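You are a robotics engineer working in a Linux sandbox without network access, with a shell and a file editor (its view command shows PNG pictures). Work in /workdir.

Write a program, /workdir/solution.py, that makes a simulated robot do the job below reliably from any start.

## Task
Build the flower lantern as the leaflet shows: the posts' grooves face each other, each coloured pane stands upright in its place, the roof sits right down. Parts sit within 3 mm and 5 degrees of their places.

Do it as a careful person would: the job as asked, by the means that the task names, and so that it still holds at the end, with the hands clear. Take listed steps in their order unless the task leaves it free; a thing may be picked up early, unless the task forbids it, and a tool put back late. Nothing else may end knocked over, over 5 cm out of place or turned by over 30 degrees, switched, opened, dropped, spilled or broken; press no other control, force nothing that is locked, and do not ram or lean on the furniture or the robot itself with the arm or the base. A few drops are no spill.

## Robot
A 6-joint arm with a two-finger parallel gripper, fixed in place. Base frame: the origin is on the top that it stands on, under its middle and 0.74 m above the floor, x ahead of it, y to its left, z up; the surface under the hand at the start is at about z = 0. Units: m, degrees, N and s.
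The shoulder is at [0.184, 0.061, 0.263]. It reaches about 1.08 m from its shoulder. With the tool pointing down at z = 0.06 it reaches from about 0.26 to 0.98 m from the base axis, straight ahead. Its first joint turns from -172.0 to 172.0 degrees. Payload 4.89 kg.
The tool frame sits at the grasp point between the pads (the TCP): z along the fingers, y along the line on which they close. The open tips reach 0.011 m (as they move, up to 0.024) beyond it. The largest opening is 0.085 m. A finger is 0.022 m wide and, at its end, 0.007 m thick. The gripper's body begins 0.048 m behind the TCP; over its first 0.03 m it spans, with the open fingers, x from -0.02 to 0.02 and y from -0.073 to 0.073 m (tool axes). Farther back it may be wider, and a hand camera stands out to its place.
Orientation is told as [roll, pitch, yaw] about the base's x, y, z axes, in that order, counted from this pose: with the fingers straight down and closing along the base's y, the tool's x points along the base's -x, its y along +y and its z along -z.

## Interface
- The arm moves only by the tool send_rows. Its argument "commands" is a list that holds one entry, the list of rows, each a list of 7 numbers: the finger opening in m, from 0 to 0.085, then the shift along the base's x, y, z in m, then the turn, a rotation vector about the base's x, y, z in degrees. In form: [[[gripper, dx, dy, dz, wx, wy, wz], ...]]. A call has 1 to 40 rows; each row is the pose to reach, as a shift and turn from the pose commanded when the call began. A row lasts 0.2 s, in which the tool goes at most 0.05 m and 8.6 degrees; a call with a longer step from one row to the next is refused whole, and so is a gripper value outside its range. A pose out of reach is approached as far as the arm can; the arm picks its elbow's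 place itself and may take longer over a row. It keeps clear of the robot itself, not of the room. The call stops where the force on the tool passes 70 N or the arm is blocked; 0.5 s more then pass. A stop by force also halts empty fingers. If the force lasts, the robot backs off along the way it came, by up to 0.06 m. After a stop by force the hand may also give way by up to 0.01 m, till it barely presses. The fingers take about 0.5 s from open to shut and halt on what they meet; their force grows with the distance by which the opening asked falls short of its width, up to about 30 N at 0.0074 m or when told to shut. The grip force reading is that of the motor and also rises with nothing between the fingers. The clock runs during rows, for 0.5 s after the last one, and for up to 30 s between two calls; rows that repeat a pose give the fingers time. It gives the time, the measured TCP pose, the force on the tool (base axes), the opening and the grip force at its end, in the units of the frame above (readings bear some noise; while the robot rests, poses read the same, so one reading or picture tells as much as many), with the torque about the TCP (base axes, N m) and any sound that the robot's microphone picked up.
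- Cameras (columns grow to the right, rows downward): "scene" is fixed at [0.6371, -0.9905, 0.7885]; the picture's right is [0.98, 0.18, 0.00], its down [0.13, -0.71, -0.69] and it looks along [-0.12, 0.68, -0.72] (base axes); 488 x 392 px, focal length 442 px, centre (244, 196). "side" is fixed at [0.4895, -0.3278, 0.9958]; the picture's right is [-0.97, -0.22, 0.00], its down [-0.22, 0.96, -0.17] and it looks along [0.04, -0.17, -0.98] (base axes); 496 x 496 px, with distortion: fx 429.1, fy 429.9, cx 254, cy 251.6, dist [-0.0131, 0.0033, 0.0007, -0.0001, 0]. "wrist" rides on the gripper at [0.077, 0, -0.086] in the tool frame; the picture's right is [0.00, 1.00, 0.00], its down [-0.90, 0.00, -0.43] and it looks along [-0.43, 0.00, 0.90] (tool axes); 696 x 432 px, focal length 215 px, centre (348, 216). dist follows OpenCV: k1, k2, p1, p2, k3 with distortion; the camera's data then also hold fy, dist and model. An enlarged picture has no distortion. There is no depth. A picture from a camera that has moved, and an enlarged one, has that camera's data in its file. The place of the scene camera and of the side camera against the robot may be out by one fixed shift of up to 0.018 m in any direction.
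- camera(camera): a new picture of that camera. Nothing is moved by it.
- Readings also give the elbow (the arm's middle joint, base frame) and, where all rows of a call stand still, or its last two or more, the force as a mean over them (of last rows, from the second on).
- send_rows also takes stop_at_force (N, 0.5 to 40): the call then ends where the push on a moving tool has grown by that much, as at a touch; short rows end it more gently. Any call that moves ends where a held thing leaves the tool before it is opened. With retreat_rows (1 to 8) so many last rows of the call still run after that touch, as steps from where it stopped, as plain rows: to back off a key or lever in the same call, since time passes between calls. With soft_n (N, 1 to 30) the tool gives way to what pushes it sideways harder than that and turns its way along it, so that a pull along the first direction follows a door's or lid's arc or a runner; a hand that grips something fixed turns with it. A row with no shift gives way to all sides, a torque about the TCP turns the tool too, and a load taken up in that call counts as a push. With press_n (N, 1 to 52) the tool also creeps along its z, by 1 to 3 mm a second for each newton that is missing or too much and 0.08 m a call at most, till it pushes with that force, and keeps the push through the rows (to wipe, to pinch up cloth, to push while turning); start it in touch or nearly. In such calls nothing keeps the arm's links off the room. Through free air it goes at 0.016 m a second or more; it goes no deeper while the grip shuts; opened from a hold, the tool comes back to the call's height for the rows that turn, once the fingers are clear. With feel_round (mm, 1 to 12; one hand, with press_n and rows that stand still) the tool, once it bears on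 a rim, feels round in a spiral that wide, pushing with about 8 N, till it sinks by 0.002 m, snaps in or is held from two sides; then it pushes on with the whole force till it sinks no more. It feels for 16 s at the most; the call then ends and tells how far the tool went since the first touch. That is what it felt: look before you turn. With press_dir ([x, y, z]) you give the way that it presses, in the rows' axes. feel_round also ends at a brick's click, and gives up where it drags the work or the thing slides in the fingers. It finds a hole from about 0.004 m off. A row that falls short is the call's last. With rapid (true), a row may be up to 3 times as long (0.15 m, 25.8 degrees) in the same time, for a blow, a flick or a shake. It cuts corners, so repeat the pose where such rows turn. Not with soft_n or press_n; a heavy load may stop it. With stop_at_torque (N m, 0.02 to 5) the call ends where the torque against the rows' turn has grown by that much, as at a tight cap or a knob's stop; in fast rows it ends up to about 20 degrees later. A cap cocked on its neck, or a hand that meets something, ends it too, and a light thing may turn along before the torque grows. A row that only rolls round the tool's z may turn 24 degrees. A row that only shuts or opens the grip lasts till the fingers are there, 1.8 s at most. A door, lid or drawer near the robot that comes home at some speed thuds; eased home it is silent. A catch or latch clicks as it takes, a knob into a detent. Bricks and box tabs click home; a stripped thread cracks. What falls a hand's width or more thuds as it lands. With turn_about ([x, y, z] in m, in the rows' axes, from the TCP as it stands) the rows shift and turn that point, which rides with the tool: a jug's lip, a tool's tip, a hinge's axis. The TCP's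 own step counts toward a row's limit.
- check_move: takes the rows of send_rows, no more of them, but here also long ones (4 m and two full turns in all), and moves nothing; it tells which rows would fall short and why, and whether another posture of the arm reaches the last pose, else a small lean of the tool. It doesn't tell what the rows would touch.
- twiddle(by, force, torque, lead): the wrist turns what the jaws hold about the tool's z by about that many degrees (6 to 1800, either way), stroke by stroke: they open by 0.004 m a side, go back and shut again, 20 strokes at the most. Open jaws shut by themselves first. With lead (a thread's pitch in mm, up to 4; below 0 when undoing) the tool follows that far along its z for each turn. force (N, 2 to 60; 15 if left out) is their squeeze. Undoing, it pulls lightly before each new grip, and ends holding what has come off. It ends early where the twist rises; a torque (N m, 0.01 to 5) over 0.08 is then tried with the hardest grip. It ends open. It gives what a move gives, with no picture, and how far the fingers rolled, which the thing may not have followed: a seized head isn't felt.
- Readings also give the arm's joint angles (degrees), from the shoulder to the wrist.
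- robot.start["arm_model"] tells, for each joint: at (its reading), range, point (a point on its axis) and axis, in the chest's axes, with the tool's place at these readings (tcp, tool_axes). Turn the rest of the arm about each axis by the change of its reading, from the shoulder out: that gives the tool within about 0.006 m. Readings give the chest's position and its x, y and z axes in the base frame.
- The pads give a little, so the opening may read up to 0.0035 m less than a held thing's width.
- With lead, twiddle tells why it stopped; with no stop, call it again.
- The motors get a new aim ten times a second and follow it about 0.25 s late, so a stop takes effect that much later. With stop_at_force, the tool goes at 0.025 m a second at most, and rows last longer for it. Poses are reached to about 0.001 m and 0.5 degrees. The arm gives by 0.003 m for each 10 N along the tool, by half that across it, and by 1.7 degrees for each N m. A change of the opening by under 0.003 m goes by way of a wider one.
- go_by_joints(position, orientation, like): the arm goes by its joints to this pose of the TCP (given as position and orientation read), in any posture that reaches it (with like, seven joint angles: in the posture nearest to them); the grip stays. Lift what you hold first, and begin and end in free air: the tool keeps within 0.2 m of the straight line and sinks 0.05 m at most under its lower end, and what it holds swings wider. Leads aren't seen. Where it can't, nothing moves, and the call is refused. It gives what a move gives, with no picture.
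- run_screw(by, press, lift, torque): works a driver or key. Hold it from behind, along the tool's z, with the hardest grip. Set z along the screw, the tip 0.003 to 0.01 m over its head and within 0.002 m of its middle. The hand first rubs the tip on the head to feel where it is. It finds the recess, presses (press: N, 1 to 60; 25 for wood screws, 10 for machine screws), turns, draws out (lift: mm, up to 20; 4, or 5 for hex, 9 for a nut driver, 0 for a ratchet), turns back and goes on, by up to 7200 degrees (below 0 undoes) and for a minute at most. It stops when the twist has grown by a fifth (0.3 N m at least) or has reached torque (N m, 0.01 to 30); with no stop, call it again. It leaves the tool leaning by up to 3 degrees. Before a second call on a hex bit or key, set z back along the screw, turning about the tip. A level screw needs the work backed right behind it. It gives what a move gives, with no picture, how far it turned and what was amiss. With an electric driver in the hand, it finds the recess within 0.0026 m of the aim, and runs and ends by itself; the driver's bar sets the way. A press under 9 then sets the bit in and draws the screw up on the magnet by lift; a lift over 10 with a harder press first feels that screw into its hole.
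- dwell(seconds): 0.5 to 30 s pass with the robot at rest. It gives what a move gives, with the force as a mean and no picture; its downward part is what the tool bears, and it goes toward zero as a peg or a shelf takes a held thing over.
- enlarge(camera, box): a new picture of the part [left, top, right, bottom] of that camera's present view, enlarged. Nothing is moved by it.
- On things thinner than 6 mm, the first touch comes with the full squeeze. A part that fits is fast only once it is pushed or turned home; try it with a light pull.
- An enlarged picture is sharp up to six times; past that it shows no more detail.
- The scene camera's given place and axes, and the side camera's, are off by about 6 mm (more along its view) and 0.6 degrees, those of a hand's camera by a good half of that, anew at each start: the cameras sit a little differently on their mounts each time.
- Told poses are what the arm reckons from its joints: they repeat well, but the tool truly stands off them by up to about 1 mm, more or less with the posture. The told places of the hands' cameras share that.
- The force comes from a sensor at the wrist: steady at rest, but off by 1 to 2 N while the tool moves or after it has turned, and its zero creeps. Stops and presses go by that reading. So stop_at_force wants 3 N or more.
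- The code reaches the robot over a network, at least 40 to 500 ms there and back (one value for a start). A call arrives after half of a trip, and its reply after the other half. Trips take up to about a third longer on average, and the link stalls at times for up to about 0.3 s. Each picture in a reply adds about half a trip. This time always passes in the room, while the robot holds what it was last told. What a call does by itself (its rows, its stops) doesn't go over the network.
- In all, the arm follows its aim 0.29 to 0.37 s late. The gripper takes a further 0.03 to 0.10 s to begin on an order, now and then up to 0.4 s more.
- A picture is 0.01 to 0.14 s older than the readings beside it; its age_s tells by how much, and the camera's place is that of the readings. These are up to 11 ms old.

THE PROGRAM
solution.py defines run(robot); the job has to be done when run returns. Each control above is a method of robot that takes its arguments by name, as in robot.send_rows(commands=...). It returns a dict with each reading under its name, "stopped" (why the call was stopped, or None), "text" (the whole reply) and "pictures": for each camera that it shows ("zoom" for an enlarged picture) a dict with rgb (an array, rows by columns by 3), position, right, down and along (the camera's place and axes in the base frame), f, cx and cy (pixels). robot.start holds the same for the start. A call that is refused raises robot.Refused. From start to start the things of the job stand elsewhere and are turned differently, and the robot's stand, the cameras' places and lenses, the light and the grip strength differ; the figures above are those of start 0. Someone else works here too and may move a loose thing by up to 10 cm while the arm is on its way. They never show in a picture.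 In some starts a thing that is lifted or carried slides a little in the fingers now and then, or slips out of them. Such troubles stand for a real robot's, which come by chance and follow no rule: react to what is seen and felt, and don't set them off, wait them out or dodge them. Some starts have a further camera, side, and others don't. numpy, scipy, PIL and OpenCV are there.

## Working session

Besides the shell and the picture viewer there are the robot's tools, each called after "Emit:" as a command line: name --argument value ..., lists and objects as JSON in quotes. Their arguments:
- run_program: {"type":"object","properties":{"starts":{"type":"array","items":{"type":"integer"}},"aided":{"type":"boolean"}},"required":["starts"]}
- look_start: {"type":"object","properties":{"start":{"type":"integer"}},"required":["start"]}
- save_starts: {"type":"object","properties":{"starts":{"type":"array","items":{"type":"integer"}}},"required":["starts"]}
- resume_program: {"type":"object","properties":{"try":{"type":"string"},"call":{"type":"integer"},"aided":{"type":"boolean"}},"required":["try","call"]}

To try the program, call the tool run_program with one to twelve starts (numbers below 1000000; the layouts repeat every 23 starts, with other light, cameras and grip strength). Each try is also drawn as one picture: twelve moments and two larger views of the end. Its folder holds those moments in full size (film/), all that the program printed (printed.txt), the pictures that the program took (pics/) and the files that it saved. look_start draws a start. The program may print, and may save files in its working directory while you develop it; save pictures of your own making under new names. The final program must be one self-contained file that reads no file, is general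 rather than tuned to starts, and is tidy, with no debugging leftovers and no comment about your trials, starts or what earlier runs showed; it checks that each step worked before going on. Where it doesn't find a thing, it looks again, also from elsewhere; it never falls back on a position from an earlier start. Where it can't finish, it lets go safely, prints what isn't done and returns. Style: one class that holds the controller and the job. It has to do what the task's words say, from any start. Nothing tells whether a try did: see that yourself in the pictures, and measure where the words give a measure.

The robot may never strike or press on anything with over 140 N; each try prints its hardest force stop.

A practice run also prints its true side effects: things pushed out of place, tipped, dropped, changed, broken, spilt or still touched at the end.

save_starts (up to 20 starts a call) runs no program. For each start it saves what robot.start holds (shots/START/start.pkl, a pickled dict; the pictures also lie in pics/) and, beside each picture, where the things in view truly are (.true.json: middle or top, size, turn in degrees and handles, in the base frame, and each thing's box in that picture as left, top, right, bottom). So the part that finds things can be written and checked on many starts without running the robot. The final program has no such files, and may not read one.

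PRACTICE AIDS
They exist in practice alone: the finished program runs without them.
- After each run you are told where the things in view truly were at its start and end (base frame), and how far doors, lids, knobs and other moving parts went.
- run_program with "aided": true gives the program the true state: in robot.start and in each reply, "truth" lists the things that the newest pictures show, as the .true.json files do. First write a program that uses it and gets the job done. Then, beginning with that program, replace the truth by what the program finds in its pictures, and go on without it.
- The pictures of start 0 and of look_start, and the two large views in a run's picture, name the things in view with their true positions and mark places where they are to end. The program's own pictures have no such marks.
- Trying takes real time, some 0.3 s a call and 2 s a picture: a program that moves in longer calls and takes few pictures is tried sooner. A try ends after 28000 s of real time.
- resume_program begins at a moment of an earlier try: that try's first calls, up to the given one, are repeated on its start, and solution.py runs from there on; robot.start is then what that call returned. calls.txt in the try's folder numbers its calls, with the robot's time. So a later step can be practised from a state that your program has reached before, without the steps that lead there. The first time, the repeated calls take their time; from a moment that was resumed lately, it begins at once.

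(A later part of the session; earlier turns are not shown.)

```bash
cd /workdir && cat src/40_search.py src/50_arm.py
```

```text
# ---------------------------------------------------------------- finding things

def tinted(rgb, colour):
    """Which pixels have the named colour."""
    hue, saturation, value = cv2.split(cv2.cvtColor(np.float32(rgb / 255), cv2.COLOR_RGB2HSV))
    first, last, palest, deepest, darkest = COLOURS[colour]
    match = ((hue - first) % 360 < last - first) & (saturation > palest) & (saturation < deepest) & (value > darkest)
    return match | (colour == "cream") & (value > 0.93) & (saturation < 0.1)


def colour_share(views, thing, others):
    """How much of the thing's visible skin has the thing's colour."""
    points = carried(thing.pose, thing.shape.skin)
    hits = [tinted(pixels_at(view.rgb, project(view, points)[:, None]), thing.colour)[in_sight(view, points, others)]
            for view in in_colour(views)]
    return np.concatenate(hits).sum() / (sum(map(len, hits)) + 5)


def leaf_height(views, pane, others):
    """The summed heights of the dark leaves in a pane's print; they belong below its middle."""
    spots = block(np.arange(-30, 31), (0,), np.arange(-48, 49)) * MM
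    points, total = carried(pane.pose, spots), 0
    for view in in_colour(views):
        rgb = pixels_at(view.rgb, project(view, points)[:, None])[:, 0]
        leaf = (rgb.max(1) < 0.55 * np.median(rgb.max(1))) & (rgb[:, 1] > 0.97 * rgb.max(1))
        total += spots[leaf & in_sight(view, points, others), 2].sum()
    return total


def find_board(views, cell=0.008):
    """The board's rough pose and how well it matches, from a plan of the table's green and wooden patches."""
    steps = np.arange(-1.1, 1.1, cell)
    plan = np.zeros((len(steps), len(steps), 3), np.float32)
    points = np.stack([*np.meshgrid(steps, steps), np.full(plan.shape[:2], 0.015)], -1)
    for view in views:
        rgb = pixels_at(view.rgb, project(view, points))
        mat, wood = tinted(rgb, "mat"), tinted(rgb, "wood")
        grey = (rgb.min(2) > 70) & (rgb.min(2) > 0.88 * rgb.max(2))
        plan += np.dstack([mat, wood, grey]) * in_sight(view, points.reshape(-1, 3), []).reshape(*plan.shape[:2], 1)
    near = np.arange(-46, 47) * cell
    patch = np.stack([*np.meshgrid(near, near), np.zeros((len(near), len(near)))], -1)
    best = (-np.inf, None)
    for angle in range(0, 360, 3):
        local = patch[:, :, None] @ turn(angle * Z)[:3, :3]
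        board, wider, fittings = ((np.abs(local - shape.middles) < shape.halves + grow)[..., :2].all(3).any(2)
                                  for shape, grow in ((BOARD, 0), (BOARD, 0.03), (FITTINGS, 0)))
        wanted = np.float32(np.dstack([2.0 * (board & ~fittings) - wider, fittings, 0.3 * wider - board]))
        _, score, _, (column, row) = cv2.minMaxLoc(cv2.matchTemplate(plan, wanted, cv2.TM_CCORR))
        if score / board.sum() > best[0]:
            best = score / board.sum(), shift(steps[column] - near[0], steps[row] - near[0]) @ turn(angle * Z)
    return best


def clues(view, thing, others):
    """Pixel distances to the thing's colour, and to edges of eight directions, that the others don't account for."""
    tint = cv2.morphologyEx(np.uint8(tinted(view.rgb, thing.colour)), cv2.MORPH_OPEN, np.ones((2, 2)))
    edges = cv2.Canny(np.uint8(view.rgb.clip(0, 255)), 25, 50, L2gradient=True) & cv2.dilate(tint, np.ones((7, 7)))
    for other in others:
        if other.colour:
            lines = project(view, carried(other.pose, other.shape.lines))
            cv2.polylines(edges, list(np.int32(lines.round())), False, 0, 3)
        if other.colour == thing.colour:
            for solid in other.shape.solids:
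                rim = cv2.convexHull(np.int32(project(view, carried(other.pose, solid)).round()))
                cv2.polylines(cv2.fillConvexPoly(tint, rim, 0), [rim], True, 0, 4)
    dx, dy = cv2.Sobel(view.rgb, -1, 1, 0), cv2.Sobel(view.rgb, -1, 0, 1)
    heading = np.arctan2(-2 * (dx * dy).sum(2), (dy ** 2 - dx ** 2).sum(2)) * 4 / np.pi
    masks = [(edges > 0) & (np.abs((heading - k + 4) % 8 - 4) < 1) for k in range(8)] + [tint > 0]
    distances = np.stack([cv2.distanceTransform(np.uint8(~mask), cv2.DIST_L2, 3) for mask in masks])
    distances[:, [0, -1]] = distances[:, :, [0, -1]] = np.inf
    return distances


def likeness(views, maps, shape, poses, slack):
    """A quick score, from 0 to 1, of many poses at once; slack is the miss in pixels that still counts."""
    pick = np.random.default_rng(0).permutation(len(shape.points))[:90 if shape.sharp.any() else 250]
    points, along, left, right = (np.float32(a[pick].T) for a in (shape.points, shape.along, shape.left, shape.right))
    skin = np.float32(shape.skin[::len(shape.skin) // 30].T)
    total = np.zeros(len(poses))
    for view, distances in zip(views, maps):
        local = np.float32(inverse(eye_of(view)) @ poses)
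        axes, origin = local[:, :3, :3], local[:, :3, 3:]

        def nearness(spots, layer):
            column, row = (np.clip(spots[:, k] / spots[:, 2] * view.f + view.centre[k] + 0.5, 0,
                                   distances.shape[2 - k] - 1).astype(int) for k in (0, 1))
            return np.maximum(1 - distances[layer, row, column] / slack, 0)

        eye = -(axes * origin).sum(1)
        first, second = eye @ left > (points * left).sum(0), eye @ right > (points * right).sum(0)
        shows = (first ^ second) | first & shape.sharp[pick]
        spots, ways = axes @ points + origin, axes @ along
        flat = ways[:, :2] * spots[:, 2:] - spots[:, :2] * ways[:, 2:]
        heading = np.rint(np.arctan2(flat[:, 1], flat[:, 0]) * (8 / np.pi)).astype(int) % 8
        total += 0.65 * (nearness(spots, heading) * shows).sum(1) / (shows.sum(1) + 1)
        total += 0.35 * nearness(axes @ skin + origin, 8).mean(1)
    return total / len(views)


def marked_spots(views, maps, spots, others):
    """Those spots at which most views show a clue; each is given once more for every view that shows the colour."""
    votes = 0
    for view, distances in zip(views, maps):
        pixels = project(view, spots)
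        inside = in_picture(view, pixels)
        column, row = np.int32(pixels.round() * inside[:, None]).T
        votes = votes + (inside & (np.stack([distances.min(0), distances[8]])[:, row, column] < 1.5))
    marked = np.nonzero(votes[0] >= min(3, len(views) - 1))[0][:30000]
    marked = marked[sum(in_sight(view, spots[marked] + 0.005 * Z, others) for view in views) >= 2]
    return spots[marked].repeat(1 + votes[1, marked] ** 2, axis=0)


def fittest(poses, scores, count):
    """The best poses, counting it against each that many better ones stand near it."""
    order = np.argsort(-scores)[:5 * count]
    places = poses[order, :3, 3]
    crowd = np.tril(norm(places - places[:, None], axis=2) < 0.04).sum(1)
    return poses[order[np.argsort(0.3 * crowd / count - scores[order])[:count]]]


def distinct(poses, shape):
    """The poses without those that all but repeat an earlier one."""
    kept, size = [], norm(shape.points, axis=1).max()
    for pose in poses:
        if all(norm(pose[:3, 3] - other[:3, 3]) + size * norm(np.cross(pose[:3, 2], other[:3, 2])) > 0.008
               for other in kept):
            kept.append(pose)
    return kept


def leaning_poses(views, maps, shape, pose, random, count=6000):
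    """The likeliest ways in which a thing that stood at the pose may now lean about its foot."""
    foot = pose_of([*pose[:2, 3], carried(pose, shape.points)[:, 2].min()])
    poses = foot @ turn(random.normal(0, 12, (count, 3))) @ inverse(foot) @ pose
    poses[:, :3, 3] += random.normal((0, 0, 5), (2, 2, 4), (count, 3)) * MM
    return list(poses[np.argsort(-likeness(views, maps, shape, poses, 4))[:3]])


def depth_in(solids, poses, shape):
    """How deep the shape's main body lies in the solids; which end of it is up is settled later."""
    return -gaps(poses[:, None] @ pose_of(shape.middles[:1]), shape.halves[:1], solids, 0.0)[:, 0]


def grounded(view, solids, pose, shape):
    """The pose, moved along the line of sight until the shape rests on the solids."""
    ray = pose[:3, 3] - eye_of(view)[:3, 3]
    return pose_of(-ray / ray[2] * shape_gaps(pose[None], shape, solids).min()) @ pose


def likely_poses(views, maps, thing, others, solids, middle, random, count=16000):
    """Distinct poses outside the solids, best first, bred from random ones that touch a marked spot."""
    def merit(some, slack):
        return likeness(views, maps, shape, some, slack) - 8 * np.maximum(depth_in(solids, some, shape) - 0.008, 0)

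    shape = thing.shape
    spots = np.c_[middle[:2] + random.uniform(-0.42, 0.42, (600000, 2)), 0.18 * random.random(600000) ** 1.7]
    spots = marked_spots(views, maps, spots, others)
    if len(spots) == 0:
        return []
    poses = turn(random.uniform(0, 360, (count, 1)) * Z) @ thing.rests[random.integers(len(thing.rests), size=count)]
    poses = turn(random.normal(size=(count, 3)) * random.choice([0, 0, 10, 25, 60], (count, 1))) @ poses
    touching = shape.skin[random.integers(len(shape.skin), size=count)]
    poses[:, :3, 3] = spots[random.integers(len(spots), size=count)] - (poses[:, :3, :3] @ touching[..., None])[..., 0]
    scores = np.concatenate([merit(some, 12) for some in np.array_split(poses, 8)])
    for step, keep in zip(np.geomspace(8, 0.8, 12), np.geomspace(300, 30, 12).astype(int)):
        poses, brood = fittest(poses, scores, keep), 3000 // keep
        moves = random.normal(size=(keep, brood, 6)) * (random.random((keep, brood, 6)) < 0.5) * step * MM
        moves[:, 0] = 0
        moves[..., 3:] /= np.sqrt((shape.skin ** 2).sum(1).mean() - (shape.skin ** 2).mean(0))
        moves = moves.reshape(-1, 6)
        young = poses.repeat(brood, 0) @ pose_of(moves[:, :3]) @ turn(np.degrees(moves[:, 3:]))
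        marks = merit(young, 2.5 + step).reshape(keep, brood)
        poses, scores = young[marks.argmax(1) + brood * np.arange(keep)], marks.max(1)
    return distinct(fittest(poses, scores, len(poses)), shape)[:6]


# ---------------------------------------------------------------- the arm, the hand and its grips

SHOULDER = np.array([0.06, 0.0, 0.263])
UPPER_ARM, FOREARM, SIDE_OFFSET, WRIST_OFFSET, TOOL_LENGTH = 0.425, 0.392, 0.134, 0.1, 0.242
LINK_HALVES = np.array([[0.1, 0.045, 0.06], [0.045, 0.125, 0.045], [FOREARM / 2, 0.045, 0.045]])
HAND_CAMERA = shift(0.077, 0.0, -0.086) @ turn(-25.54 * Y) @ turn(90 * Z)
WIDEST = 0.085
WIDEST_SWING = 107  # beyond it the forearm meets the mast on the robot's foot


def arm_at(tools):
    """Where the arm's joints are for each tool pose, and whether it can take that pose."""
    forward = tools[..., :3, 2]
    wrist = tools[..., :3, 3] - TOOL_LENGTH * forward - SHOULDER
    radius = np.maximum(norm(wrist[..., :2], axis=-1), SIDE_OFFSET)
    heading = np.degrees(np.arctan2(wrist[..., 1], wrist[..., 0]) - np.arcsin(SIDE_OFFSET / radius))
    side = turn(heading[..., None] * Z)[..., :3, 1]
    link = unit(np.cross(side, forward))
    end = wrist + WRIST_OFFSET * link - SIDE_OFFSET * side
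    span = norm(end, axis=-1, keepdims=True)
    bend = np.arccos(np.clip((UPPER_ARM ** 2 + span ** 2 - FOREARM ** 2) / (2 * UPPER_ARM * span), -1, 1))
    elbow = UPPER_ARM / span * (np.cos(bend) * end + np.sin(bend) * np.cross(end, side))
    able = ((span[..., 0] < UPPER_ARM + FOREARM - 0.006) & (radius > 0.28) & (np.abs(heading) < WIDEST_SWING)
            & (np.abs((side * forward).sum(-1)) < 0.93))
    twist = np.degrees(np.arctan2((tools[..., :3, 1] * link).sum(-1), (tools[..., :3, 0] * link).sum(-1)))
    return Record(able=able, span=span[..., 0], heading=heading, twist=twist, side=side, link=link,
                  wrist=wrist + SHOULDER, end=end + SHOULDER, elbow=elbow + SHOULDER)


def stance_of(tool):
    """A tool pose as position, lean (a turn vector) and yaw, the yaw being one that the last joint can have."""
    lean = unit(np.cross(-Z, tool[:3, 2])) * np.degrees(np.arccos(np.clip(-tool[2, 2], -1, 1)))
    level, arm = turn(-lean) @ tool @ DOWN, arm_at(tool)
    about = arm.heading + arm.twist
    yaw = (np.degrees(np.arctan2(level[1, 0], level[0, 0])) - about + 180) % 360 - 180 + about
    return np.r_[tool[:3, 3], lean, yaw]


def tool_at(stances):
    return pose_of(stances[..., :3]) @ turn(stances[..., 3:6]) @ turn(stances[..., 6:] * Z) @ DOWN


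def route(start, end, step=0.035, swing=7.5):
    """Tool poses from the start to the end, no more than the step and the swing apart."""
    first, last = stance_of(start), stance_of(end)
    change = last - first
    count = int(max(norm(change[:3]) / step, (norm(change[3:6]) + abs(change[6])) / swing)) + 1
    return tool_at(np.linspace(first, last, count + 1)[1:])


def outward(point):
    """The axis about which a hand at the point leans away from the shoulder."""
    return unit(np.cross(point - SHOULDER, Z))


def within_reach(tool):
    """The pose, leant away from the shoulder by as little as lets the arm reach it."""
    leans = np.outer(np.arange(46), outward(tool[:3, 3]))
    options = pose_of(tool[:3, 3], turn(leans)[:, :3, :3] @ tool[:3, :3])
    return options[arm_at(options).able.argmax()]


def boxes_of(things):
    return (np.concatenate([thing.pose @ pose_of(thing.shape.middles) for thing in things]),
            np.concatenate([thing.shape.halves for thing in things]))


def gaps(frames, halves, obstacles, enough=0.04):
    """For boxes (poses by boxes), the distance to the nearest obstacle along a separating axis."""
    poses, sizes = obstacles
    back = inverse(poses)
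    middles = np.moveaxis(carried(back, frames[..., :3, 3].reshape(-1, 3)), 0, 1).reshape(*frames.shape[:2], -1, 3)
    rough = norm(np.maximum(np.abs(middles) - sizes, 0), axis=-1) - norm(halves, axis=1)[:, None]
    case, box, obstacle = np.nonzero(rough < enough)
    own = np.swapaxes(back[obstacle, :3, :3] @ frames[case, box, :3, :3], 1, 2)
    axes = np.concatenate([np.broadcast_to(np.eye(3), own.shape), own,
                           unit(np.cross(own[:, :, None], np.eye(3)).reshape(-1, 9, 3) + 1e-6)], axis=1)
    apart = (np.abs(axes @ middles[case, box, obstacle, :, None]) - np.abs(axes) @ sizes[obstacle, :, None]
             - np.abs(axes @ np.swapaxes(own, 1, 2)) @ halves[box, :, None])
    least = np.full(frames.shape[:2], enough)
    np.minimum.at(least, (case, box), apart.max((1, 2), initial=-1))
    return least


def shape_gaps(poses, shape, obstacles):
    return gaps(poses[:, None] @ pose_of(shape.middles), shape.halves, obstacles)


def link_poses(tools):
    """Where the wrist's two housings and the forearm are."""
    arm = arm_at(tools)
    links = [(arm.wrist + 0.05 * arm.link, arm.link), (arm.end + 0.06 * arm.side, arm.link),
             ((arm.end + arm.elbow) / 2, unit(arm.end - arm.elbow))]
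    poses = [pose_of(middle, np.stack([way, arm.side, np.cross(way, arm.side)], -1)) for middle, way in links]
    return np.stack(poses, -3)


def arm_gaps(tools, obstacles):
    return gaps(link_poses(tools), LINK_HALVES, obstacles).min(1)


def way_out(tools):
    """The most upward direction in which open fingers slide off what is between them."""
    closing = tools[..., :3, 1]
    return unit(Z - closing[..., 2:] * closing - 1e-3 * tools[..., :3, 2])


def grips_of(*families):
    """Tool poses in a part's frame, with their widths and costs.

    A family gives the width, the turns of the part that look alike to the hand, tool poses on its
    surface where the fingers go in, how deep they go with the cost of that, and their leans."""
    found = []
    for width, alike, entries, depths, leans in families:
        for entry, (depth, cost), lean in itertools.product(entries, depths.items(), {*leans, *(-a for a in leans)}):
            ahead = (depth / 2 - 11 * abs(np.sin(np.radians(lean)))) * MM / np.cos(np.radians(lean))
            tool = entry @ shift(z=depth * MM / 2) @ turn(lean * Y) @ shift(z=ahead - finger_reach(width))
            found += [(same @ tool @ roll, width, cost) for same, roll in itertools.product(alike, turns_of(2))]
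    poses, widths, costs = map(np.array, zip(*found))
    _, distinct = np.unique(np.rint(poses / MM).astype(int), axis=0, return_index=True)
    return Record(poses=poses[distinct], widths=widths[distinct], costs=costs[distinct])


SLIGHT, STEEP = (0, 4, 8, 10, 12, 16, 20, 30, 45), (0, 15, 30, 45, 60)
FROM_X, FROM_Y = turn(-90 * Y), turn(90 * Z) @ turn(-90 * Y)
ALONG_POST = [shift(0.008, 0, z) @ FROM_X for z in np.arange(-4, 5) * 0.013]
ACROSS_PANE = [shift(0, 0.0015, z) @ FROM_Y for z in np.arange(-4, 5) * 0.01]
ROUND_PANE = ([shift(x, 0, 0.0545) @ DOWN for x in (-0.028, -0.014, 0.014, 0.028)]
              + [shift(0.039, 0, z) @ FROM_X for z in np.arange(-3, 4) * 0.014]
              + [shift(x, 0, -0.0545) for x in (-0.028, 0, 0.028)])
ROOF_RIM = [shift(0.061, y, -0.007) @ FROM_X @ turn(90 * Z) for y in (-0.022, 0, 0.022)]

CANDLE_GRIPS = grips_of(
    (0.038, turns_of(72), [shift(z=0.015) @ DOWN], {21: 0, 15: 2, 11: 4}, SLIGHT),
    (0.038, turns_of(24), [shift(0.019, 0, z) @ FROM_X for z in (0.004, 0.01)], {33: 1, 26: 1.5}, STEEP),
    (0.038, turns_of(24), [shift(z=-0.015)], {21: 2}, STEEP))
POST_GRIPS = grips_of(
    (0.016, turns_of(4), [shift(z=0.0675) @ DOWN], {36: 0, 24: 1}, SLIGHT),
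    (0.016, turns_of(4), ALONG_POST, {14.5: 1, 10: 2.5}, STEEP),
    (0.016, turns_of(4), [shift(z=-0.0675)], {24: 2}, STEEP))
PANE_GRIPS = grips_of(
    (0.003, turns_of(2), [shift(z=0.0545) @ DOWN], {34: 0, 22: 1}, SLIGHT),
    (0.003, turns_of(2), ROUND_PANE, {28: 1.5, 16: 2.5}, STEEP),
    (0.078, turns_of(2), ACROSS_PANE, {14: 2, 9: 2.5}, (0, 10, 20, 30, 50)),  # at 40 the camera sees only its edge
    (0.078, turns_of(2), ACROSS_PANE, {6: 3, 3.4: 3.5}, (0,)))
ROOF_GRIPS = grips_of(
    (0.025, turns_of(4), [shift(z=0.044) @ DOWN], {20: 0, 15: 1.5}, SLIGHT),
    (0.016, turns_of(4), ROOF_RIM, {9: 4}, (0, 10, 20, 30, 45)))

# For each kind of part: its shape, the turns that leave it the same, the ways it can lie, how far it
# sinks into its place, and its grips.
KINDS = dict(
    base=dict(shape=BASE, same=turns_of(4), rests=tilts(0)),
    candle=dict(shape=CANDLE, same=turns_of(24), rests=tilts(0, 90), entry=0.005, grips=CANDLE_GRIPS),
    post=dict(shape=POST, same=turn(np.outer((0, 180), unit(X + Y))), rests=np.r_[tilts(0), tilts(90) @ turns_of(4)],
              entry=0.016, grips=POST_GRIPS),
    pane=dict(shape=PANE, same=turns_of(2), rests=tilts(0, 90, 90), entry=0.119, grips=PANE_GRIPS),
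    roof=dict(shape=ROOF, same=turns_of(4), rests=tilts(0, 20, 139), entry=0.009, grips=ROOF_GRIPS))
```

```bash
cd /workdir && sed -n 1,330p src/60_job.py
```

```text
# ---------------------------------------------------------------- the job

SLIDING = doubt(1.5, 1.5, 0.1, 0, 0, 0.7)
RETREAT = ((0, 0), (0.02, 0), (0.04, 0), (0.04, 0.035), (0.04, 0.08))  # the open hand's way: off the part, and up
SEARCH_PATTERN = MM * np.array([(0, 0), (1.2, 0), (-1.2, 0), (0, 1.2), (0, -1.2), (2.4, 0), (-2.4, 0), (3.6, 0),
                                (-3.6, 0)])  # along the pads and across them


class LanternBuilder:
    """A step that goes wrong raises RuntimeError and is tried again; LookupError ends the job."""

    def __init__(self, robot):
        self.robot = robot
        self.held = self.grip = self.grip_index = self.base = None
        self.things, self.parts, self.mounts = [], [], {}
        self.room = [self.add(name, np.eye(4), colour, shape) for name, colour, shape in (
            ("board", "mat", BOARD), ("stand, rack and rail", "wood", FITTINGS), ("leaflet", "cream", LEAFLET),
            ("table", None, TABLE), ("wall", None, WALL))]
        self.board, self.fittings, self.leaflet, self.table = self.room[:4]
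        self.opening = WIDEST
        self.read(robot.start)
        self.aim = self.tool

    # ------------------------------------------------------------ moving

    def read(self, reply):
        axes = Rotation.from_euler("xyz", reply["orientation"], degrees=True).as_matrix()
        self.tool, self.width = pose_of(reply["position"], axes) @ DOWN, reply["gripper_width"]
        if self.held:
            self.held.pose = self.tool @ inverse(self.grip)

    def send(self, poses, **options):
        """Moves through the poses; tells whether the last was reached."""
        for first in range(0, len(poses), 30):
            batch = poses[first:first + 30]
            rows = np.c_[np.full(len(batch), self.opening), batch[:, :3, 3] - self.aim[:3, 3],
                         turn_between(self.aim, batch)]
            width = self.width
            reply = self.robot.send_rows(commands=[rows.tolist()], **options)
            self.read(reply)
            halted = reply["stopped"] or "out of reach" in reply["text"]
            self.aim = self.tool if halted else batch[-1]
            if self.held and ("left the tool" in reply["text"] or self.width < 0.4 * width):
                self.held.lost, self.held = True, None
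                raise RuntimeError("it slipped out of the fingers")
            if halted:
                return False
        return True

    def set_fingers(self, opening):
        self.opening = float(np.clip(opening, 0, WIDEST))
        self.send(np.array([self.aim] * 3))

    def feel(self, goal, force=8.0, step=0.004):
        """Moves slowly to the goal; tells whether it got there without meeting anything."""
        return self.send(route(self.aim, goal, step, 2), stop_at_force=force)

    def obstacles(self, *ignored):
        return boxes_of(without(self.present(), self.held, *ignored))

    def room_at(self, tools):
        """The least distance from the hand, the arm and what is held to anything else."""
        obstacles, hand = self.obstacles(), hand_shape(self.width, max(self.opening - self.width, 0) / 2)
        room = np.minimum(shape_gaps(tools, hand, obstacles).min(1), arm_gaps(tools, obstacles))
        for sag in (0, 0.02) if self.held else ():
            load = shift(z=-sag) @ tools @ inverse(self.grip)
            room = np.minimum(room, shape_gaps(load, self.held.shape, obstacles).min(1))
        return room

    def travel(self, goal):
        """Goes straight up, across at the least height that clears everything, and straight down."""
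        lowest = (max if any(thing.lost for thing in self.things) else min)(self.aim[2, 3], goal[2, 3])
        for height in lowest + np.arange(0, 0.4, 0.01):
            start, end = (within_reach(shift(z=max(height - pose[2, 3], 0)) @ pose) for pose in (self.aim, goal))
            if self.room_at(np.r_[[start], route(start, end, 0.015)]).min() > 0.02:
                corners = [self.aim, start, end, goal]
                legs = [route(a, b) for a, b in zip(corners, corners[1:]) if not np.allclose(a, b, atol=1e-4)]
                if not self.send(np.concatenate(legs + [[goal]])):
                    raise RuntimeError("the arm was stopped on its way")
                return
        raise RuntimeError("there is no clear way")

    def glide(self, *position):
        """Moves straight to the position without turning the hand."""
        self.send(route(self.aim, within_reach(pose_of(position, self.aim[:3, :3]))))

    def rise(self, height):
        self.glide(*self.aim[:2, 3], max(height, self.aim[2, 3]))

    # ------------------------------------------------------------ seeing

    def lantern(self):
        """The base and the fitted parts, which go wherever it goes."""
        fitted = [part for part in self.parts if part.fitted]
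        for part in fitted:
            part.pose, part.lost = self.base.pose @ part.place, self.base.lost
        return [self.base, *fitted]

    def present(self):
        """The things whose places are known."""
        self.lantern()
        return [thing for thing in self.things if not thing.lost]

    def whole(self, thing):
        return self.lantern() if thing is self.base else [thing]

    def view_from(self, camera, picture):
        screens = [Record(pose=pose, shape=boxed([(-half, half)]))
                   for pose, half in zip(link_poses(self.tool), LINK_HALVES) if camera != "wrist"]
        return view_of(picture, self.mounts[camera], [Record(pose=self.tool, shape=hand_shape(self.width)), *screens])

    def zoom(self, camera, points, margin):
        """A picture that is enlarged to just show the points."""
        wide = self.robot.start["pictures"][camera]
        told = self.tool @ HAND_CAMERA if camera == "wrist" else told_pose(wide)
        local = carried(inverse(told @ self.mounts[camera].pose), points)
        size = np.array(np.shape(wide["rgb"])[1::-1])
        pixels = np.concatenate([(local[:, :2] + side) / np.maximum(local[:, 2:], 0.03) for side in (margin, -margin)])
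        pixels = np.clip(pixels * wide["f"] + [wide["cx"], wide["cy"]], 0, size)
        half = size / 2 * max((np.ptp(pixels, axis=0) / size).max(), 1 / 6)
        middle = np.clip((pixels.min(0) + pixels.max(0)) / 2, half, size - half)
        box = np.rint(np.r_[middle - half, middle + half]).astype(int).tolist()
        return self.view_from(camera, self.robot.enlarge(camera=camera, box=box)["pictures"]["zoom"])

    def snap(self, points, margin=0.015):
        return [self.zoom(camera, points, margin) for camera in self.mounts]

    def face(self, middle, lean, distance, yaw):
        """Brings the camera to look at a point, from as many degrees toward the board's x and y as the arm can."""
        wanted = np.cross(Z, self.board.pose[:3, :2] @ lean)
        heading = arm_at(pose_of(middle) @ DOWN).heading
        yaw = stance_of(self.aim)[6] if yaw is None else yaw + stance_of(self.board.pose @ DOWN)[6]
        share, out, swing, back = np.array(list(itertools.product(
            (1, 0.6, 0.3), (0, 8, 16, 24, 32), (0, -30, 30, -60, 60, -90, 90), (0, 0.04, 0.08, 0.14)))).T
        yaws = np.clip((yaw + swing - heading + 180) % 360 - 180, -135, 135) + heading
        leans = np.outer(share, wanted) + np.outer(out, outward(middle))
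        tools = tool_at(np.c_[np.tile(middle, (len(out), 1)), leans, yaws])
        sight = unit(Z + (0.2 if self.held else -0.12) * X)  # past the fingers and what they hold
        tools = tools @ pose_of(-HAND_CAMERA[:3, 3] - np.outer(distance + back, sight))
        cost = 4 * (1 - share) + out / 10 + np.abs(swing) / 50 + back / 0.05
        cost[~arm_at(tools).able | (self.room_at(tools) < 0.03) | (tools[:, 2, 3] < 0.17)] = np.inf
        if np.isinf(cost.min()):
            raise RuntimeError("there is no place to look from")
        self.travel(tools[cost.argmin()])

    def look(self, points, leans, distance=0.26, yaws=(None,)):
        """Pictures of the points from several sides."""
        views = []
        for lean, yaw in zip(leans, itertools.cycle(yaws)):
            self.face((points.min(0) + points.max(0)) / 2, lean, distance, yaw)
            for view in self.snap(points):
                if self.held:
                    view.screens.append(Record(pose=self.held.pose, shape=self.held.shape))
                views.append(view)
        return views

    def survey(self, middle, reach, distance, leans):
        """Pictures of a patch of the table."""
        corners = middle * [1, 1, 0] + block((-1.4, 1.4), (-1, 1), (0,)) * reach @ self.board.pose[:3, :3].T
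        if not self.held:
            self.opening = WIDEST
        return self.look(corners, leans, distance, (90,))

    def measure(self, thing, views, spread, lenience=0.65):
        """Fits a resting thing to the views; gives how well its edges and colour then match.

        Shade and glare spoil colours, so the edges alone count for as much as the lenience says."""
        group = self.whole(thing)
        others = group[1:] + without(self.present(), self.held, *group)
        support = fit(views, group, [freedom(group, spread)], [thing, *others])
        thing.pose = levelled(thing.pose)
        return support * np.clip(colour_share(views, thing, others) / 0.55, lenience, 1)

    def best_pose(self, thing, poses, views, spread):
        """Fits the thing from each of the poses, keeps the best and gives its score."""
        results = []
        for thing.pose in poses:
            results.append((self.measure(thing, views, spread), thing.pose))
        score, thing.pose = max(results, key=lambda result: result[0])
        return score

    def recognise(self, thing, views):
        """Fits a thing that is about where it is thought to be, and tells which way round it is."""
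        tilt = 0.2 if thing is self.base else 3
        self.measure(thing, views, doubt(4, 4, tilt, tilt, tilt, 12 if thing.kind == "post" else 3))
        ways = thing.pose[None]
        if thing is not self.base:
            middle = pose_of(thing.shape.middles[0])
            ways = thing.pose @ middle @ tilts(0, 180) @ inverse(middle)
            if abs(thing.pose[2, 2]) > 0.9:
                ways = ways[ways[:, 2, 2] > 0]
            elif thing.kind == "pane":
                ways = ways[[int(leaf_height(views, thing, without(self.present(), thing)) > 0)]]
        if thing.kind == "post":
            ways = np.concatenate(ways[:, None] @ turns_of(4))
        thing.sure = self.best_pose(thing, ways, views, doubt(0.5, 0.5, 1, 0.3, 0.3, 3)) > 0.4
        thing.lost = not thing.sure
        if thing.kind == "candle":
            thing.pose = most_like(thing.pose @ turns_of(360), self.board.pose)
        if thing.kind == "pane":
            sunk = -shape_gaps(thing.pose[None], thing.shape, boxes_of([self.board, self.table])).min()
            thing.pose = shift(z=sunk * (abs(sunk) < 0.0018)) @ thing.pose
        return thing.sure

    def inspect(self, thing):
        return self.recognise(thing, self.look(corners_of(*self.whole(thing)), ((-22, -10), (22, -10), (0, 20))))

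    def guesses(self, thing, views, middle, seed=0):
        """Poses at which the views seem to show the thing, best first."""
        views, others, found = in_colour(views), without(self.present(), thing), []
        twins = [other for other in others if other.kind == thing.kind]
        solids = boxes_of([self.board, self.table, self.leaflet, *twins])
        maps, random = [clues(view, thing, others) for view in views], np.random.default_rng(seed)
        poses = likely_poses(views, maps, thing, others, solids, middle, random)
        if self.mounts["wrist"].dazzled:  # one fixed camera alone leaves the distance open
            poses += [grounded(views[0], solids, levelled(pose, 10), thing.shape) for pose in poses]
        for haunt in thing.haunts:
            poses += [haunt, *leaning_poses(views, maps, thing.shape, haunt, random)]
        for thing.pose in poses:
            score = self.measure(thing, views, doubt(2, 2, 2, 3, 3, 6), 0 if thing.kind == "pane" else 0.45)
            upset = thing.kind == "base" and thing.pose[2, 2] < 0.99
            if score > 0.25 and not upset and depth_in(solids, thing.pose[None], thing.shape)[0] < 0.009:
                found.append((score, thing.pose))
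        return distinct([pose for _, pose in sorted(found, key=lambda guess: -guess[0])], thing.shape)

    def find(self, thing):
        """Makes sure of a thing's pose: looks where it should be, round there, then over the board and beside it."""
        if not thing.lost and (thing.sure or self.inspect(thing)):
            return
        for seed, middle in enumerate(2 * [thing.pose[:3, 3], *carried(self.board.pose, SEARCH_AREAS)]):
            views = self.survey(middle, 0.17, 0.42, ((-18, -12), (18, -12), (18, 12), (-18, 12)))
            for pose in self.guesses(thing, views, middle, seed)[:2]:
                thing.pose, thing.lost = pose, False
                if self.inspect(thing):
                    return
        raise LookupError(f"the {thing.name} is nowhere to be seen")

    def find_base(self, like):
        """Of the base's four equal sides, that one counts as its back which is most like the given pose's."""
        self.find(self.base)
        self.base.pose = most_like(self.base.pose @ self.base.same, like)

    # ------------------------------------------------------------ taking stock

    def add(self, name, pose, colour, shape=None, kind=None):
        """Enters a thing in the model of the room; its haunts are poses to try first should it get lost."""
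        thing = Record(name=name, pose=pose, colour=colour, kind=kind, lost=False, sure=False, fitted=False,
                       haunts=[], tries=0, failed_grips=[], **KINDS.get(kind, dict(shape=shape)))
        self.things.append(thing)
        return thing

    def add_panes(self, views):
        """Puts each colour in that slot of the rack where it shows."""
        slots = self.board.pose @ RACK_SLOTS
        shares = {colour: [colour_share(views, Record(pose=slot, shape=PANE, colour=colour), self.things)
                           for slot in slots] for colour in PANE_PLACES}
        order = max(itertools.permutations(PANE_PLACES), key=lambda row: sum(shares[c][k] for k, c in enumerate(row)))
        return [self.add(f"{colour} pane", slots[order.index(colour)], colour, kind="pane") for colour in PANE_PLACES]

    def locate_board(self):
        """Finds the board, if need be from where the scene camera looks, and confirms it from above."""
        pictures = self.robot.start["pictures"]
        for height in (0.4, 0.45, 0.5):
            score, pose = find_board([view_of(picture, mount_for(picture)) for picture in pictures.values()])
            for thing in self.room:
                thing.pose = pose
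            self.leaflet.pose = pose @ LEAFLET_PLACE
            self.rise(height)
            if score > 0.8:
                self.glide(*(pose @ shift(-0.15, -0.06))[:2, 3], self.aim[2, 3])
                self.face((pose @ shift(0, -0.06))[:3, 3], (0, -5), height + 0.12, 90)
            else:
                eye, sight = (np.array(pictures["scene"][key]) for key in ("position", "along"))
                self.glide(*(eye - sight * eye[2] / sight[2])[:2], self.aim[2, 3])
            pictures = {name: self.robot.camera(camera=name)["pictures"][name] for name in pictures}
            if views := self.choose_cameras(pictures):
                return views
        raise LookupError("the work board is nowhere to be seen")

    def choose_cameras(self, pictures):
        """Uses the hand's camera, and if that is dazzled the fixed ones too; gives views if they show the board."""
        dazzled = mount_for(pictures["wrist"]).dazzled
        cameras = ["wrist"] + [camera for camera in ("scene", "side") if dazzled and camera in pictures]
        self.mounts = {camera: mount_for(pictures[camera]) for camera in cameras}
        views, subjects = [self.view_from(camera, pictures[camera]) for camera in cameras], [self.board, self.fittings]
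        freedoms = [freedom(self.room, doubt(12, 12, 0.1, 0.1, 0.1, 2)),
                    freedom([self.mounts["wrist"]], doubt(1, 1, 4, 0.4, 0.4, 0.1))]
        support = fit(views[:1], subjects, freedoms, self.room, 200)
        for view in views[1:]:
            fit([view], subjects, [freedom([view.mount], doubt(12, 12, 12, 0.6, 0.6, 0.6))], self.room, 200)
        return views if support > 0.42 else []

    def calibrate(self, views, *parts):
        """Fits how the cameras sit on their mounts together with the board and the given parts."""
        freedoms = [freedom([mount], doubt(3, 3, 3, 0.4, 0.4, 0.4)) for mount in self.mounts.values()]
        for group in self.room, *([part] for part in parts):
            freedoms.append(freedom(group, doubt(3, 3, 0.5, 0.05, 0.05, 0.5)))
        fit(views, [self.board, self.fittings, *parts], freedoms, self.present())

    def take_stock(self):
        """Finds the board and every part, calibrates the hand's camera, and lists the parts in the leaflet's order."""
        views = self.locate_board()
        middle = (self.board.pose @ shift(0, -0.06, 0))[:3, 3]
        overview = self.survey(middle, 0.23, 0.5, ((-16, -12), (16, -12), (0, 12)))
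        self.calibrate(views + overview)
        posts = [self.add("post", self.board.pose @ socket, "wood", kind="post") for socket in STAND_SOCKETS]
        panes = self.add_panes(overview)
        for kind, colour in (("base", "wood"), ("roof", "wood"), ("candle", "cream")):
            part = self.add(kind, pose_of(middle), colour, kind=kind)
            guesses = self.guesses(part, overview, middle)
            part.pose, part.lost = (guesses + [pose_of(middle)])[0], not guesses
        self.base, roof, candle = self.things[-3:]
        if self.base.lost:
            self.find(self.base)
        groups = [(panes, ((-20, 0), (-20, -25)), 0.3, (0, 45)),
                  ([self.base], ((0, -20), (20, 10), (-20, 10)), 0.24, (90, 0, -90)),
                  (posts, ((15, 15), (-15, -15)), 0.26, (-45, 0))]
        close = [self.look(corners_of(*parts), *how) for parts, *how in groups]
        self.calibrate(overview + sum(close, []), self.base)
        for (parts, *_), pictures in zip(groups, close):
            for part in parts:
                self.recognise(part, pictures)
        self.find_base(self.board.pose)
        for part in self.things:
            if part.lost:
                self.find(part)
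        posts = min(itertools.permutations(posts), key=lambda row: sum(
            norm(turn_between(post.pose, self.base.pose @ place)) for post, place in zip(row, POST_PLACES)))
        self.parts = [candle, *posts, *panes, roof]
```

```bash
cd /workdir && sed -n 331,645p src/60_job.py
```

```text
        for part, place in zip(self.parts, [CANDLE_PLACE, *POST_PLACES, *PANE_PLACES.values(), ROOF_PLACE]):
            part.place = place

    # ------------------------------------------------------------ choosing grips

    def effort(self, part, pose, chosen):
        """How awkward the chosen grips are with the part at this pose, and the room that the fingers have."""
        tools, widths = pose @ part.grips.poses[chosen], part.grips.widths[chosen]
        arm, lean = arm_at(tools), np.degrees(np.arccos(np.clip(-tools[:, 2, 2], -1, 1)))
        cost = (lean / 35) ** 2 + lean / 50 + (arm.twist / 150) ** 2 + 30 * np.maximum(arm.span - 0.79, 0)
        able = arm.able & (lean < 93) & (np.abs(arm.twist) < 160) & (np.abs(tools[:, 2, 1]) < 0.96)
        room = np.where(able, 0.01, -1.0)
        ground = [self.board, self.table]
        others, itself = self.obstacles(part, *ground), boxes_of([Record(pose=pose, shape=part.shape)])
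        for width, (out, up) in itertools.product(set(widths), RETREAT):
            live = np.nonzero((room > 0) & (widths == width))[0]
            if len(live):
                hand = hand_shape(width, 0.003)
                moved = pose_of(out * way_out(tools[live]) + up * Z) @ tools[live]
                spare = np.where(np.arange(len(hand.halves)) < 4, 0, 0.002)
                fits = ((shape_gaps(moved, hand, boxes_of(ground)) > 2 * spare - 0.001).all(1)
                        & (arm_gaps(moved, self.obstacles(part)) > 0.01)
                        & (shape_gaps(moved, hand, itself)[:, 4:] > 0.001).all(1))
                clear = (shape_gaps(moved, hand, others) - spare).min(1)
                room[live] = np.where(fits, np.minimum(room[live], clear), -1)
        return np.where(room > 0, cost + 3 * (1 - room / 0.01) ** 2, np.inf), room

    def plan(self, part, pose, goals, keep_grip=False):
        """The easiest grip that takes the part from the pose to one of the goals, or None."""
        first, room = self.effort(part, pose, np.arange(len(part.grips.costs)))
        first, best = first + part.grips.costs, None
        for grip in part.failed_grips[1:]:  # after two failures, a grip from another side is worth more effort
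            first += 2 * (norm(turn_between(grip, part.grips.poses), axis=1) < 25)
        if keep_grip:
            first = np.where(np.arange(len(first)) == self.grip_index, 0, np.inf)
        for goal, same in itertools.product(goals, part.same):
            target = goal.anchor.pose @ goal.place @ same
            extra = goal.cost + norm(turn_between(pose, target)) / 300
            chosen = np.nonzero(first + extra < (best.cost if best else np.inf))[0]
            if len(chosen):
                second, room_there = self.effort(part, target, chosen)
                k = np.argmin(first[chosen] + second)
                index, cost = chosen[k], first[chosen[k]] + second[k] + extra
                if cost < (best.cost if best else np.inf):
                    best = Record(goal=goal, anchor=goal.anchor, place=goal.place @ same, entry=goal.entry, cost=cost,
                                  index=index, grip=part.grips.poses[index], width=part.grips.widths[index],
                                  rooms=(room[index], room_there[k]), tipped=min(norm(pose[2, :3] - target[2, :3]), 1))
        return best

    def seats_for(self, part):
        """The part's place; a pane that is held by its edges is let go higher up and slides home."""
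        return [Record(anchor=self.base, place=shift(z=up) @ part.place, entry=part.entry - up, cost=100 * up)
                for up in ((0, 0.03, 0.045, 0.06, 0.075, 0.09) if part.kind == "pane" else (0,))]

    def rests_for(self, part):
        """Free places to set a part down for a better grip: upright, or else lying side on to the robot."""
        places = [(slot, 0.02) for slot in RACK_SLOTS if part.kind == "pane"]
        for spot, rest, yaw in itertools.product(FREE_SPOTS, part.rests, turns_of(8)):
            if part.kind != "pane" or rest[2, 2] < 0.5:
                places.append((pose_of(spot) @ yaw @ shift(z=-carried(rest, part.shape.points)[:, 2].min()) @ rest, 0))
        goals = []
        for place, entry in places:
            pose = self.board.pose @ place
            cost = 4 * norm((pose - part.pose)[:2, 3])
            if place[2, 2] < 0.5:
                cost += 12 + 4 * abs(pose[:3, 2] @ unit(pose[:3, 3]))
            if shape_gaps(shift(z=entry + 0.01)[None] @ pose, part.shape, self.obstacles(part)).min() > 0.008:
                goals.append(Record(anchor=self.board, place=place, entry=entry, cost=cost))
        return sorted(goals, key=lambda goal: goal.cost)

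    def plan_move(self, part):
        """The plan that takes the part to its place, or else to a rest, if possible one from which it gets there."""
        seats, rests, detours = self.seats_for(part), self.rests_for(part), []
        if not self.held and (plan := self.plan(part, part.pose, seats)):
            return plan
        while len(detours) < 16 and (plan := self.plan(part, part.pose, rests, keep_grip=bool(self.held))):
            if self.plan(part, self.board.pose @ plan.place, seats):
                return plan
            detours.append(plan)
            rests = without(rests, plan.goal)
        return detours[part.tries % len(detours)] if detours else None

    def plan_drag(self, part):
        """Where the shut fingertips bear on the part, and the shortest shift that lets it fall flat or a grip fit."""
        halves, hand, ground = part.shape.halves[0], hand_shape(0), (self.board, self.table)
        spots = np.unique(block(*[(-0.75, 0, 0.75)] * 3) * (halves - halves.min()), axis=0) @ part.pose[:3, :3].T
        leans = np.r_[block((-15, 0, 15), (-15, 0, 15), (0,)), np.outer((30, 40, 50, 60), outward(part.pose[:3, 3]))]
        stances = np.array([[*spot, *lean, yaw] for spot in spots for lean in leans for yaw in range(0, 360, 15)])
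        top = carried(part.pose, part.shape.middles)[0] + halves.min() * Z
        tools = pose_of(top) @ tool_at(stances) @ shift(z=-finger_reach(0))
        arm, others, goals = arm_at(tools), self.obstacles(part), self.seats_for(part) + self.rests_for(part)
        able = (arm.able & (np.abs(arm.twist) < 155) & (arm_gaps(tools, others) > 0.01)
                & (shape_gaps(tools, hand, boxes_of(ground))[:, 4:].min(1) > 0))
        stances, tools, twist = stances[able], tools[able], arm.twist[able]
        snug = min(shape_gaps(part.pose[None], part.shape, others).min(), 0) - 0.004
        ways, flat = (self.board.pose @ turns_of(24))[:, :3, 0], levelled(part.pose, 45)
        flat = shift(z=0.005 - shape_gaps(flat[None], part.shape, boxes_of(ground)).min()) @ flat
        for length, way in itertools.product((0.03, 0.06, 0.09, 0.12, 0.16, 0.2) if able.any() else (), ways):
            path = pose_of(np.linspace(0, length, 6)[:, None] * way)
            blocked = shape_gaps(path @ part.pose, part.shape, others).min() < snug
            propped = shape_gaps(path @ flat, part.shape, others).min(1) < -0.004
            falls = propped[0] and not propped[-2:].any()
            if blocked or not (falls or all(self.plan(part, step @ part.pose, goals) for step in path[-2:])):
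                continue
            room = np.min([shape_gaps(step @ tools, hand, self.obstacles(part, *ground)) for step in path], axis=(0, 2))
            cost = (norm(stances[:, 3:6], axis=1) / 30 + (twist / 160) ** 4 - 100 * np.minimum(room, 0.01)
                    + 40 * norm(np.cross(stances[:, :3], way), axis=1) - 20 * stances[:, :3] @ way)
            cost[(room < 0.003) | ~arm_at(path[-1] @ tools).able | (arm_gaps(path[-1] @ tools, others) < 0.01)] = np.inf
            if np.isfinite(cost.min()):
                return tools[cost.argmin()], path[-1]
        raise LookupError(f"there is no way to move the {part.name}")

    # ------------------------------------------------------------ handling parts

    def drag(self, part):
        """Draws a part that no grip fits out into the open."""
        tool, move = self.plan_drag(part)
        self.opening = 0.0
        self.travel(within_reach(shift(z=0.06) @ tool))
        if self.feel(shift(z=0.006) @ tool, 5):
            self.feel(shift(z=-0.006) @ tool, 3, 0.0015)
        self.send(route(self.aim, move @ self.aim, 0.006), stop_at_force=14,
                  press_n=3 + part.tries, press_dir=[0, 0, -1])
        part.lost, part.haunts = True, [part.pose, pose_of((self.tool - tool)[:3, 3] * [1, 1, 0]) @ part.pose]
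        self.feel(within_reach(shift(z=0.04) @ self.aim), 20)

    def still_there(self, part, views):
        """Checks on the way down to a part that nobody has moved it, and refines its pose."""
        pose, newest = part.pose, self.snap(corners_of(part))
        views.extend(newest)
        score = self.measure(part, newest, doubt(1.5, 1.5, 1.5, 1, 1, 1))
        part.pose = pose
        if score < 0.35:
            raise RuntimeError("it is no longer where it was")
        self.measure(part, views, doubt(1, 1, 0.5, 0.1, 0.1, 0.7))

    def pick(self, part, plan):
        """Takes the part with the planned grip and lifts it a little."""
        def tool(out):
            return pose_of(out * way_out(part.pose @ plan.grip)) @ part.pose @ plan.grip

        self.opening = min(plan.width + 0.006 + 1.6 * plan.rooms[0], WIDEST)
        views, part.sure, part.haunts = [], False, [part.pose, plan.anchor.pose @ plan.place]
        part.failed_grips.append(plan.grip)
        self.travel(within_reach(shift(z=0.06) @ tool(0.045)))
        self.still_there(part, views)
        if not self.feel(within_reach(tool(0.04)), step=0.005):
            raise RuntimeError("the hand met something")
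        self.still_there(part, views)
        if self.feel(tool(0.006)):
            self.feel(pose_of((tool(0) - self.tool)[:3, 3]) @ self.aim, 5, 0.002)
        if norm((tool(0) - self.tool)[:3, 3]) > 0.003:
            raise RuntimeError("the hand met something")
        self.set_fingers(0)
        if not -0.004 < self.width - plan.width < 0.003 or self.width < 0.001:
            raise RuntimeError("the fingers missed it")
        self.held, self.grip, self.grip_index = part, plan.grip, plan.index
        if not self.feel(within_reach(shift(z=0.025) @ self.aim), 15):
            self.held = None
            raise RuntimeError("it is caught on something")
        part.failed_grips.clear()

    def check_hold(self, plan):
        """Measures in the same pictures how far the held part has slid in the fingers, and where the base is.

        Tells whether the part's goal is still where it was thought to be."""
        part, lantern = self.held, self.lantern()
        points = corners_of(part)
        foot = points[points[:, 2] < points[:, 2].min() + 0.003]
        nearest = foot[norm(foot - (self.tool @ HAND_CAMERA)[:3, 3], axis=1).argmin()]
        views, support = self.snap(np.r_[points, foot - 0.02 * Z], 0.01) + self.snap(nearest[None], 0.025), 1
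        if plan.anchor is self.base:
            views += self.snap(corners_of(*lantern), 0.02)
            support = fit(views, lantern, [freedom(lantern, SLIDING)], self.present())
        closing = unit(self.tool[:3, 1] * [1, 1, 0])
        pivot = pose_of(self.tool[:3, 3], np.c_[np.cross(closing, Z), closing, Z])
        spread = doubt(0.6 + 3 * plan.tipped, 0.5, 1.5, 0.2, 0.2 + 2 * plan.tipped, 1.5 if part.kind == "roof" else 0.4)
        shape, trials = HELD_PANE if plan.width < 0.005 else part.shape, []
        starts = [(shift(z=-slide) @ self.tool @ inverse(plan.grip), 1, -slide) for slide in np.arange(0, 0.034, 0.003)]
        if self.grip is not plan.grip:
            starts.append((part.pose, 0.35, 0.06))  # the last measurement stands unless another fits clearly better
        for pose, leeway, favour in starts:
            trial = Record(pose=pose, shape=shape)
            play = freedom([trial], leeway * spread, pivot)
            score = fit(views, [trial], [play], [trial, *without(self.present(), part)], 12)
            trials.append((score + favour, trial.pose))
        _, part.pose = max(trials, key=lambda result: result[0])
        self.grip = inverse(part.pose) @ self.tool
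        return support > 0.42

    def put(self, part, plan):
        """Lowers the held part into its place, searching a little to the sides if it stands on the rim."""
        down, closing = -plan.place[2, :3], plan.grip[:3, 1]
        foot = down[None] * (part.shape.points @ down).max()

        def above(height):
            return within_reach(shift(z=plan.entry + height) @ plan.anchor.pose @ plan.place @ self.grip)

        def miss(aside=(0, 0, 0)):
            return (carried(plan.anchor.pose @ plan.place, foot + aside) - carried(part.pose, foot))[0]

        def lower(height, aside=(0, 0, 0), force=5, step=0.004):
            return miss()[2] + height > 0 or self.feel(pose_of(miss(aside) + height * Z) @ self.aim, force, step)

        self.travel(above(0.04))
        if not self.check_hold(plan):
            self.base.sure = False
            self.find_base(self.base.pose)
            self.travel(above(0.04))
            self.check_hold(plan)
        for aside in SEARCH_PATTERN @ [np.cross(down, closing), closing]:
            self.feel(pose_of(miss(aside) - miss()) @ above(0.02))
            lower(plan.entry + 0.011, aside)
            self.check_hold(plan)
            for height, step in zip((plan.entry + 0.003, plan.entry - 0.006, 0.003, -0.004), 2 * (0.004, 0.0015)):
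                if not lower(height, aside * (height > 0.003), 5, step):
                    break
            if abs(miss()[2]) > 0.002:
                self.check_hold(plan)
            if 0.002 < -miss()[2] < plan.entry - 0.007:
                lower(-0.003, force=12, step=0.003)
            if -miss()[2] < np.clip(plan.entry / 2, 0.002, 0.015):
                return self.let_go(plan.width + 0.006 + 1.2 * plan.rooms[1])
            self.feel(above(0.03), 25)
        raise RuntimeError("it does not go into its place")

    def let_go(self, opening):
        self.held = None
        self.set_fingers(opening)
        self.feel(within_reach(pose_of(0.04 * way_out(self.aim)) @ self.aim), 15)

    def seat_of(self, part):
        return most_like(self.base.pose @ part.place @ part.same, part.pose)

    def in_place(self, part):
        seat = self.seat_of(part)
        twist = turn_between(seat, part.pose)[:2 if part.kind == "candle" else 3]
        return norm((part.pose - seat)[:3, 3]) < 0.0026 and norm(twist) < 4

    def sits_right(self, part, views):
        """Whether the views show the part that was just let go in its place."""
        seat = self.seat_of(part)
        spread = doubt(0.2, 1.5, 2, 2, 0.5, 2) if part.kind == "pane" else doubt(1.5, 1.5, 2, 2, 2, 2)
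        score = self.best_pose(part, [seat, shift(z=(part.pose - seat)[2, 3]) @ seat], views, spread)
        return score > 0.3 and self.in_place(part)

    def has_stayed(self, part, views):
        """Whether a part that was fitted earlier is still there; one that is all but hidden counts as there."""
        things, trial = self.present(), Record(pose=part.pose, shape=part.shape)
        if sum(len(outline(view, part, things)[0]) for view in views) < 50:
            return True
        play = freedom([trial], doubt(0.8, 0.8, 1, 1, 1, 1))
        return fit(views, [trial], [play], [trial, *without(things, part)]) > 0.35

    def check_lantern(self, newest):
        """Looks whether the newest part is in its place, and if so the others too; in doubt, again from other sides."""
        earlier = [part for part in self.parts if part.fitted and newest.kind != "roof"]
        for leans in (((-12, -12), (12, 5)), ((15, -20), (-15, 15), (0, 0))):
            views = self.look(corners_of(self.base, newest, *earlier), leans)
            fit(views, self.lantern(), [freedom(self.lantern(), SLIDING)], self.present())
            newest.fitted = newest.fitted or self.sits_right(newest, views)
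            if newest.fitted:
                for part in earlier:
                    part.fitted = self.has_stayed(part, views)
                earlier = [part for part in earlier if not part.fitted]
                if not earlier:
                    return

    def work_on(self, part):
        """One go at a part: it is put in its place, or else set down where it is easier to take."""
        if not self.held:
            self.find(part)
            part.fitted = self.in_place(part)
            if part.fitted:
                return
        plan = self.plan_move(part)
        if not plan:
            return self.withdraw() if self.held else self.drag(part)
        if not self.held:
            self.pick(part, plan)
        self.put(part, plan)
        if plan.anchor is self.base:
            self.check_lantern(part)

    def withdraw(self):
        """Sets down anything that is still held, and lifts the hand clear."""
        with contextlib.suppress(RuntimeError):
            if self.held:
                self.feel(shift(z=-corners_of(self.held)[:, 2].min()) @ self.aim, 4)
                self.let_go(self.width + 0.015)
        self.rise(0.4)

    def build(self):
        """Does the job, always working on the first part that is not yet in its place."""
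        try:
            self.take_stock()
            while part := next((part for part in self.parts if not part.fitted), None):
                part.tries += 1
                if part.tries > 12:
                    raise LookupError(f"the {part.name} could not be fitted")
                try:
                    self.work_on(part)
                except (RuntimeError, self.robot.Refused) as trouble:
                    print(f"{part.name}: {trouble}")
                    if not self.held:
                        self.let_go(max(self.opening, self.width + 0.008))
            print("The lantern is built.")
        except (LookupError, RuntimeError, ValueError, self.robot.Refused) as trouble:
            left = ", ".join(part.name for part in self.parts if not part.fitted) or "all parts"
            print(f"Not done, because {trouble}. Still to be fitted: {left}.")
        self.withdraw()


def run(robot):
    LanternBuilder(robot).build()
```

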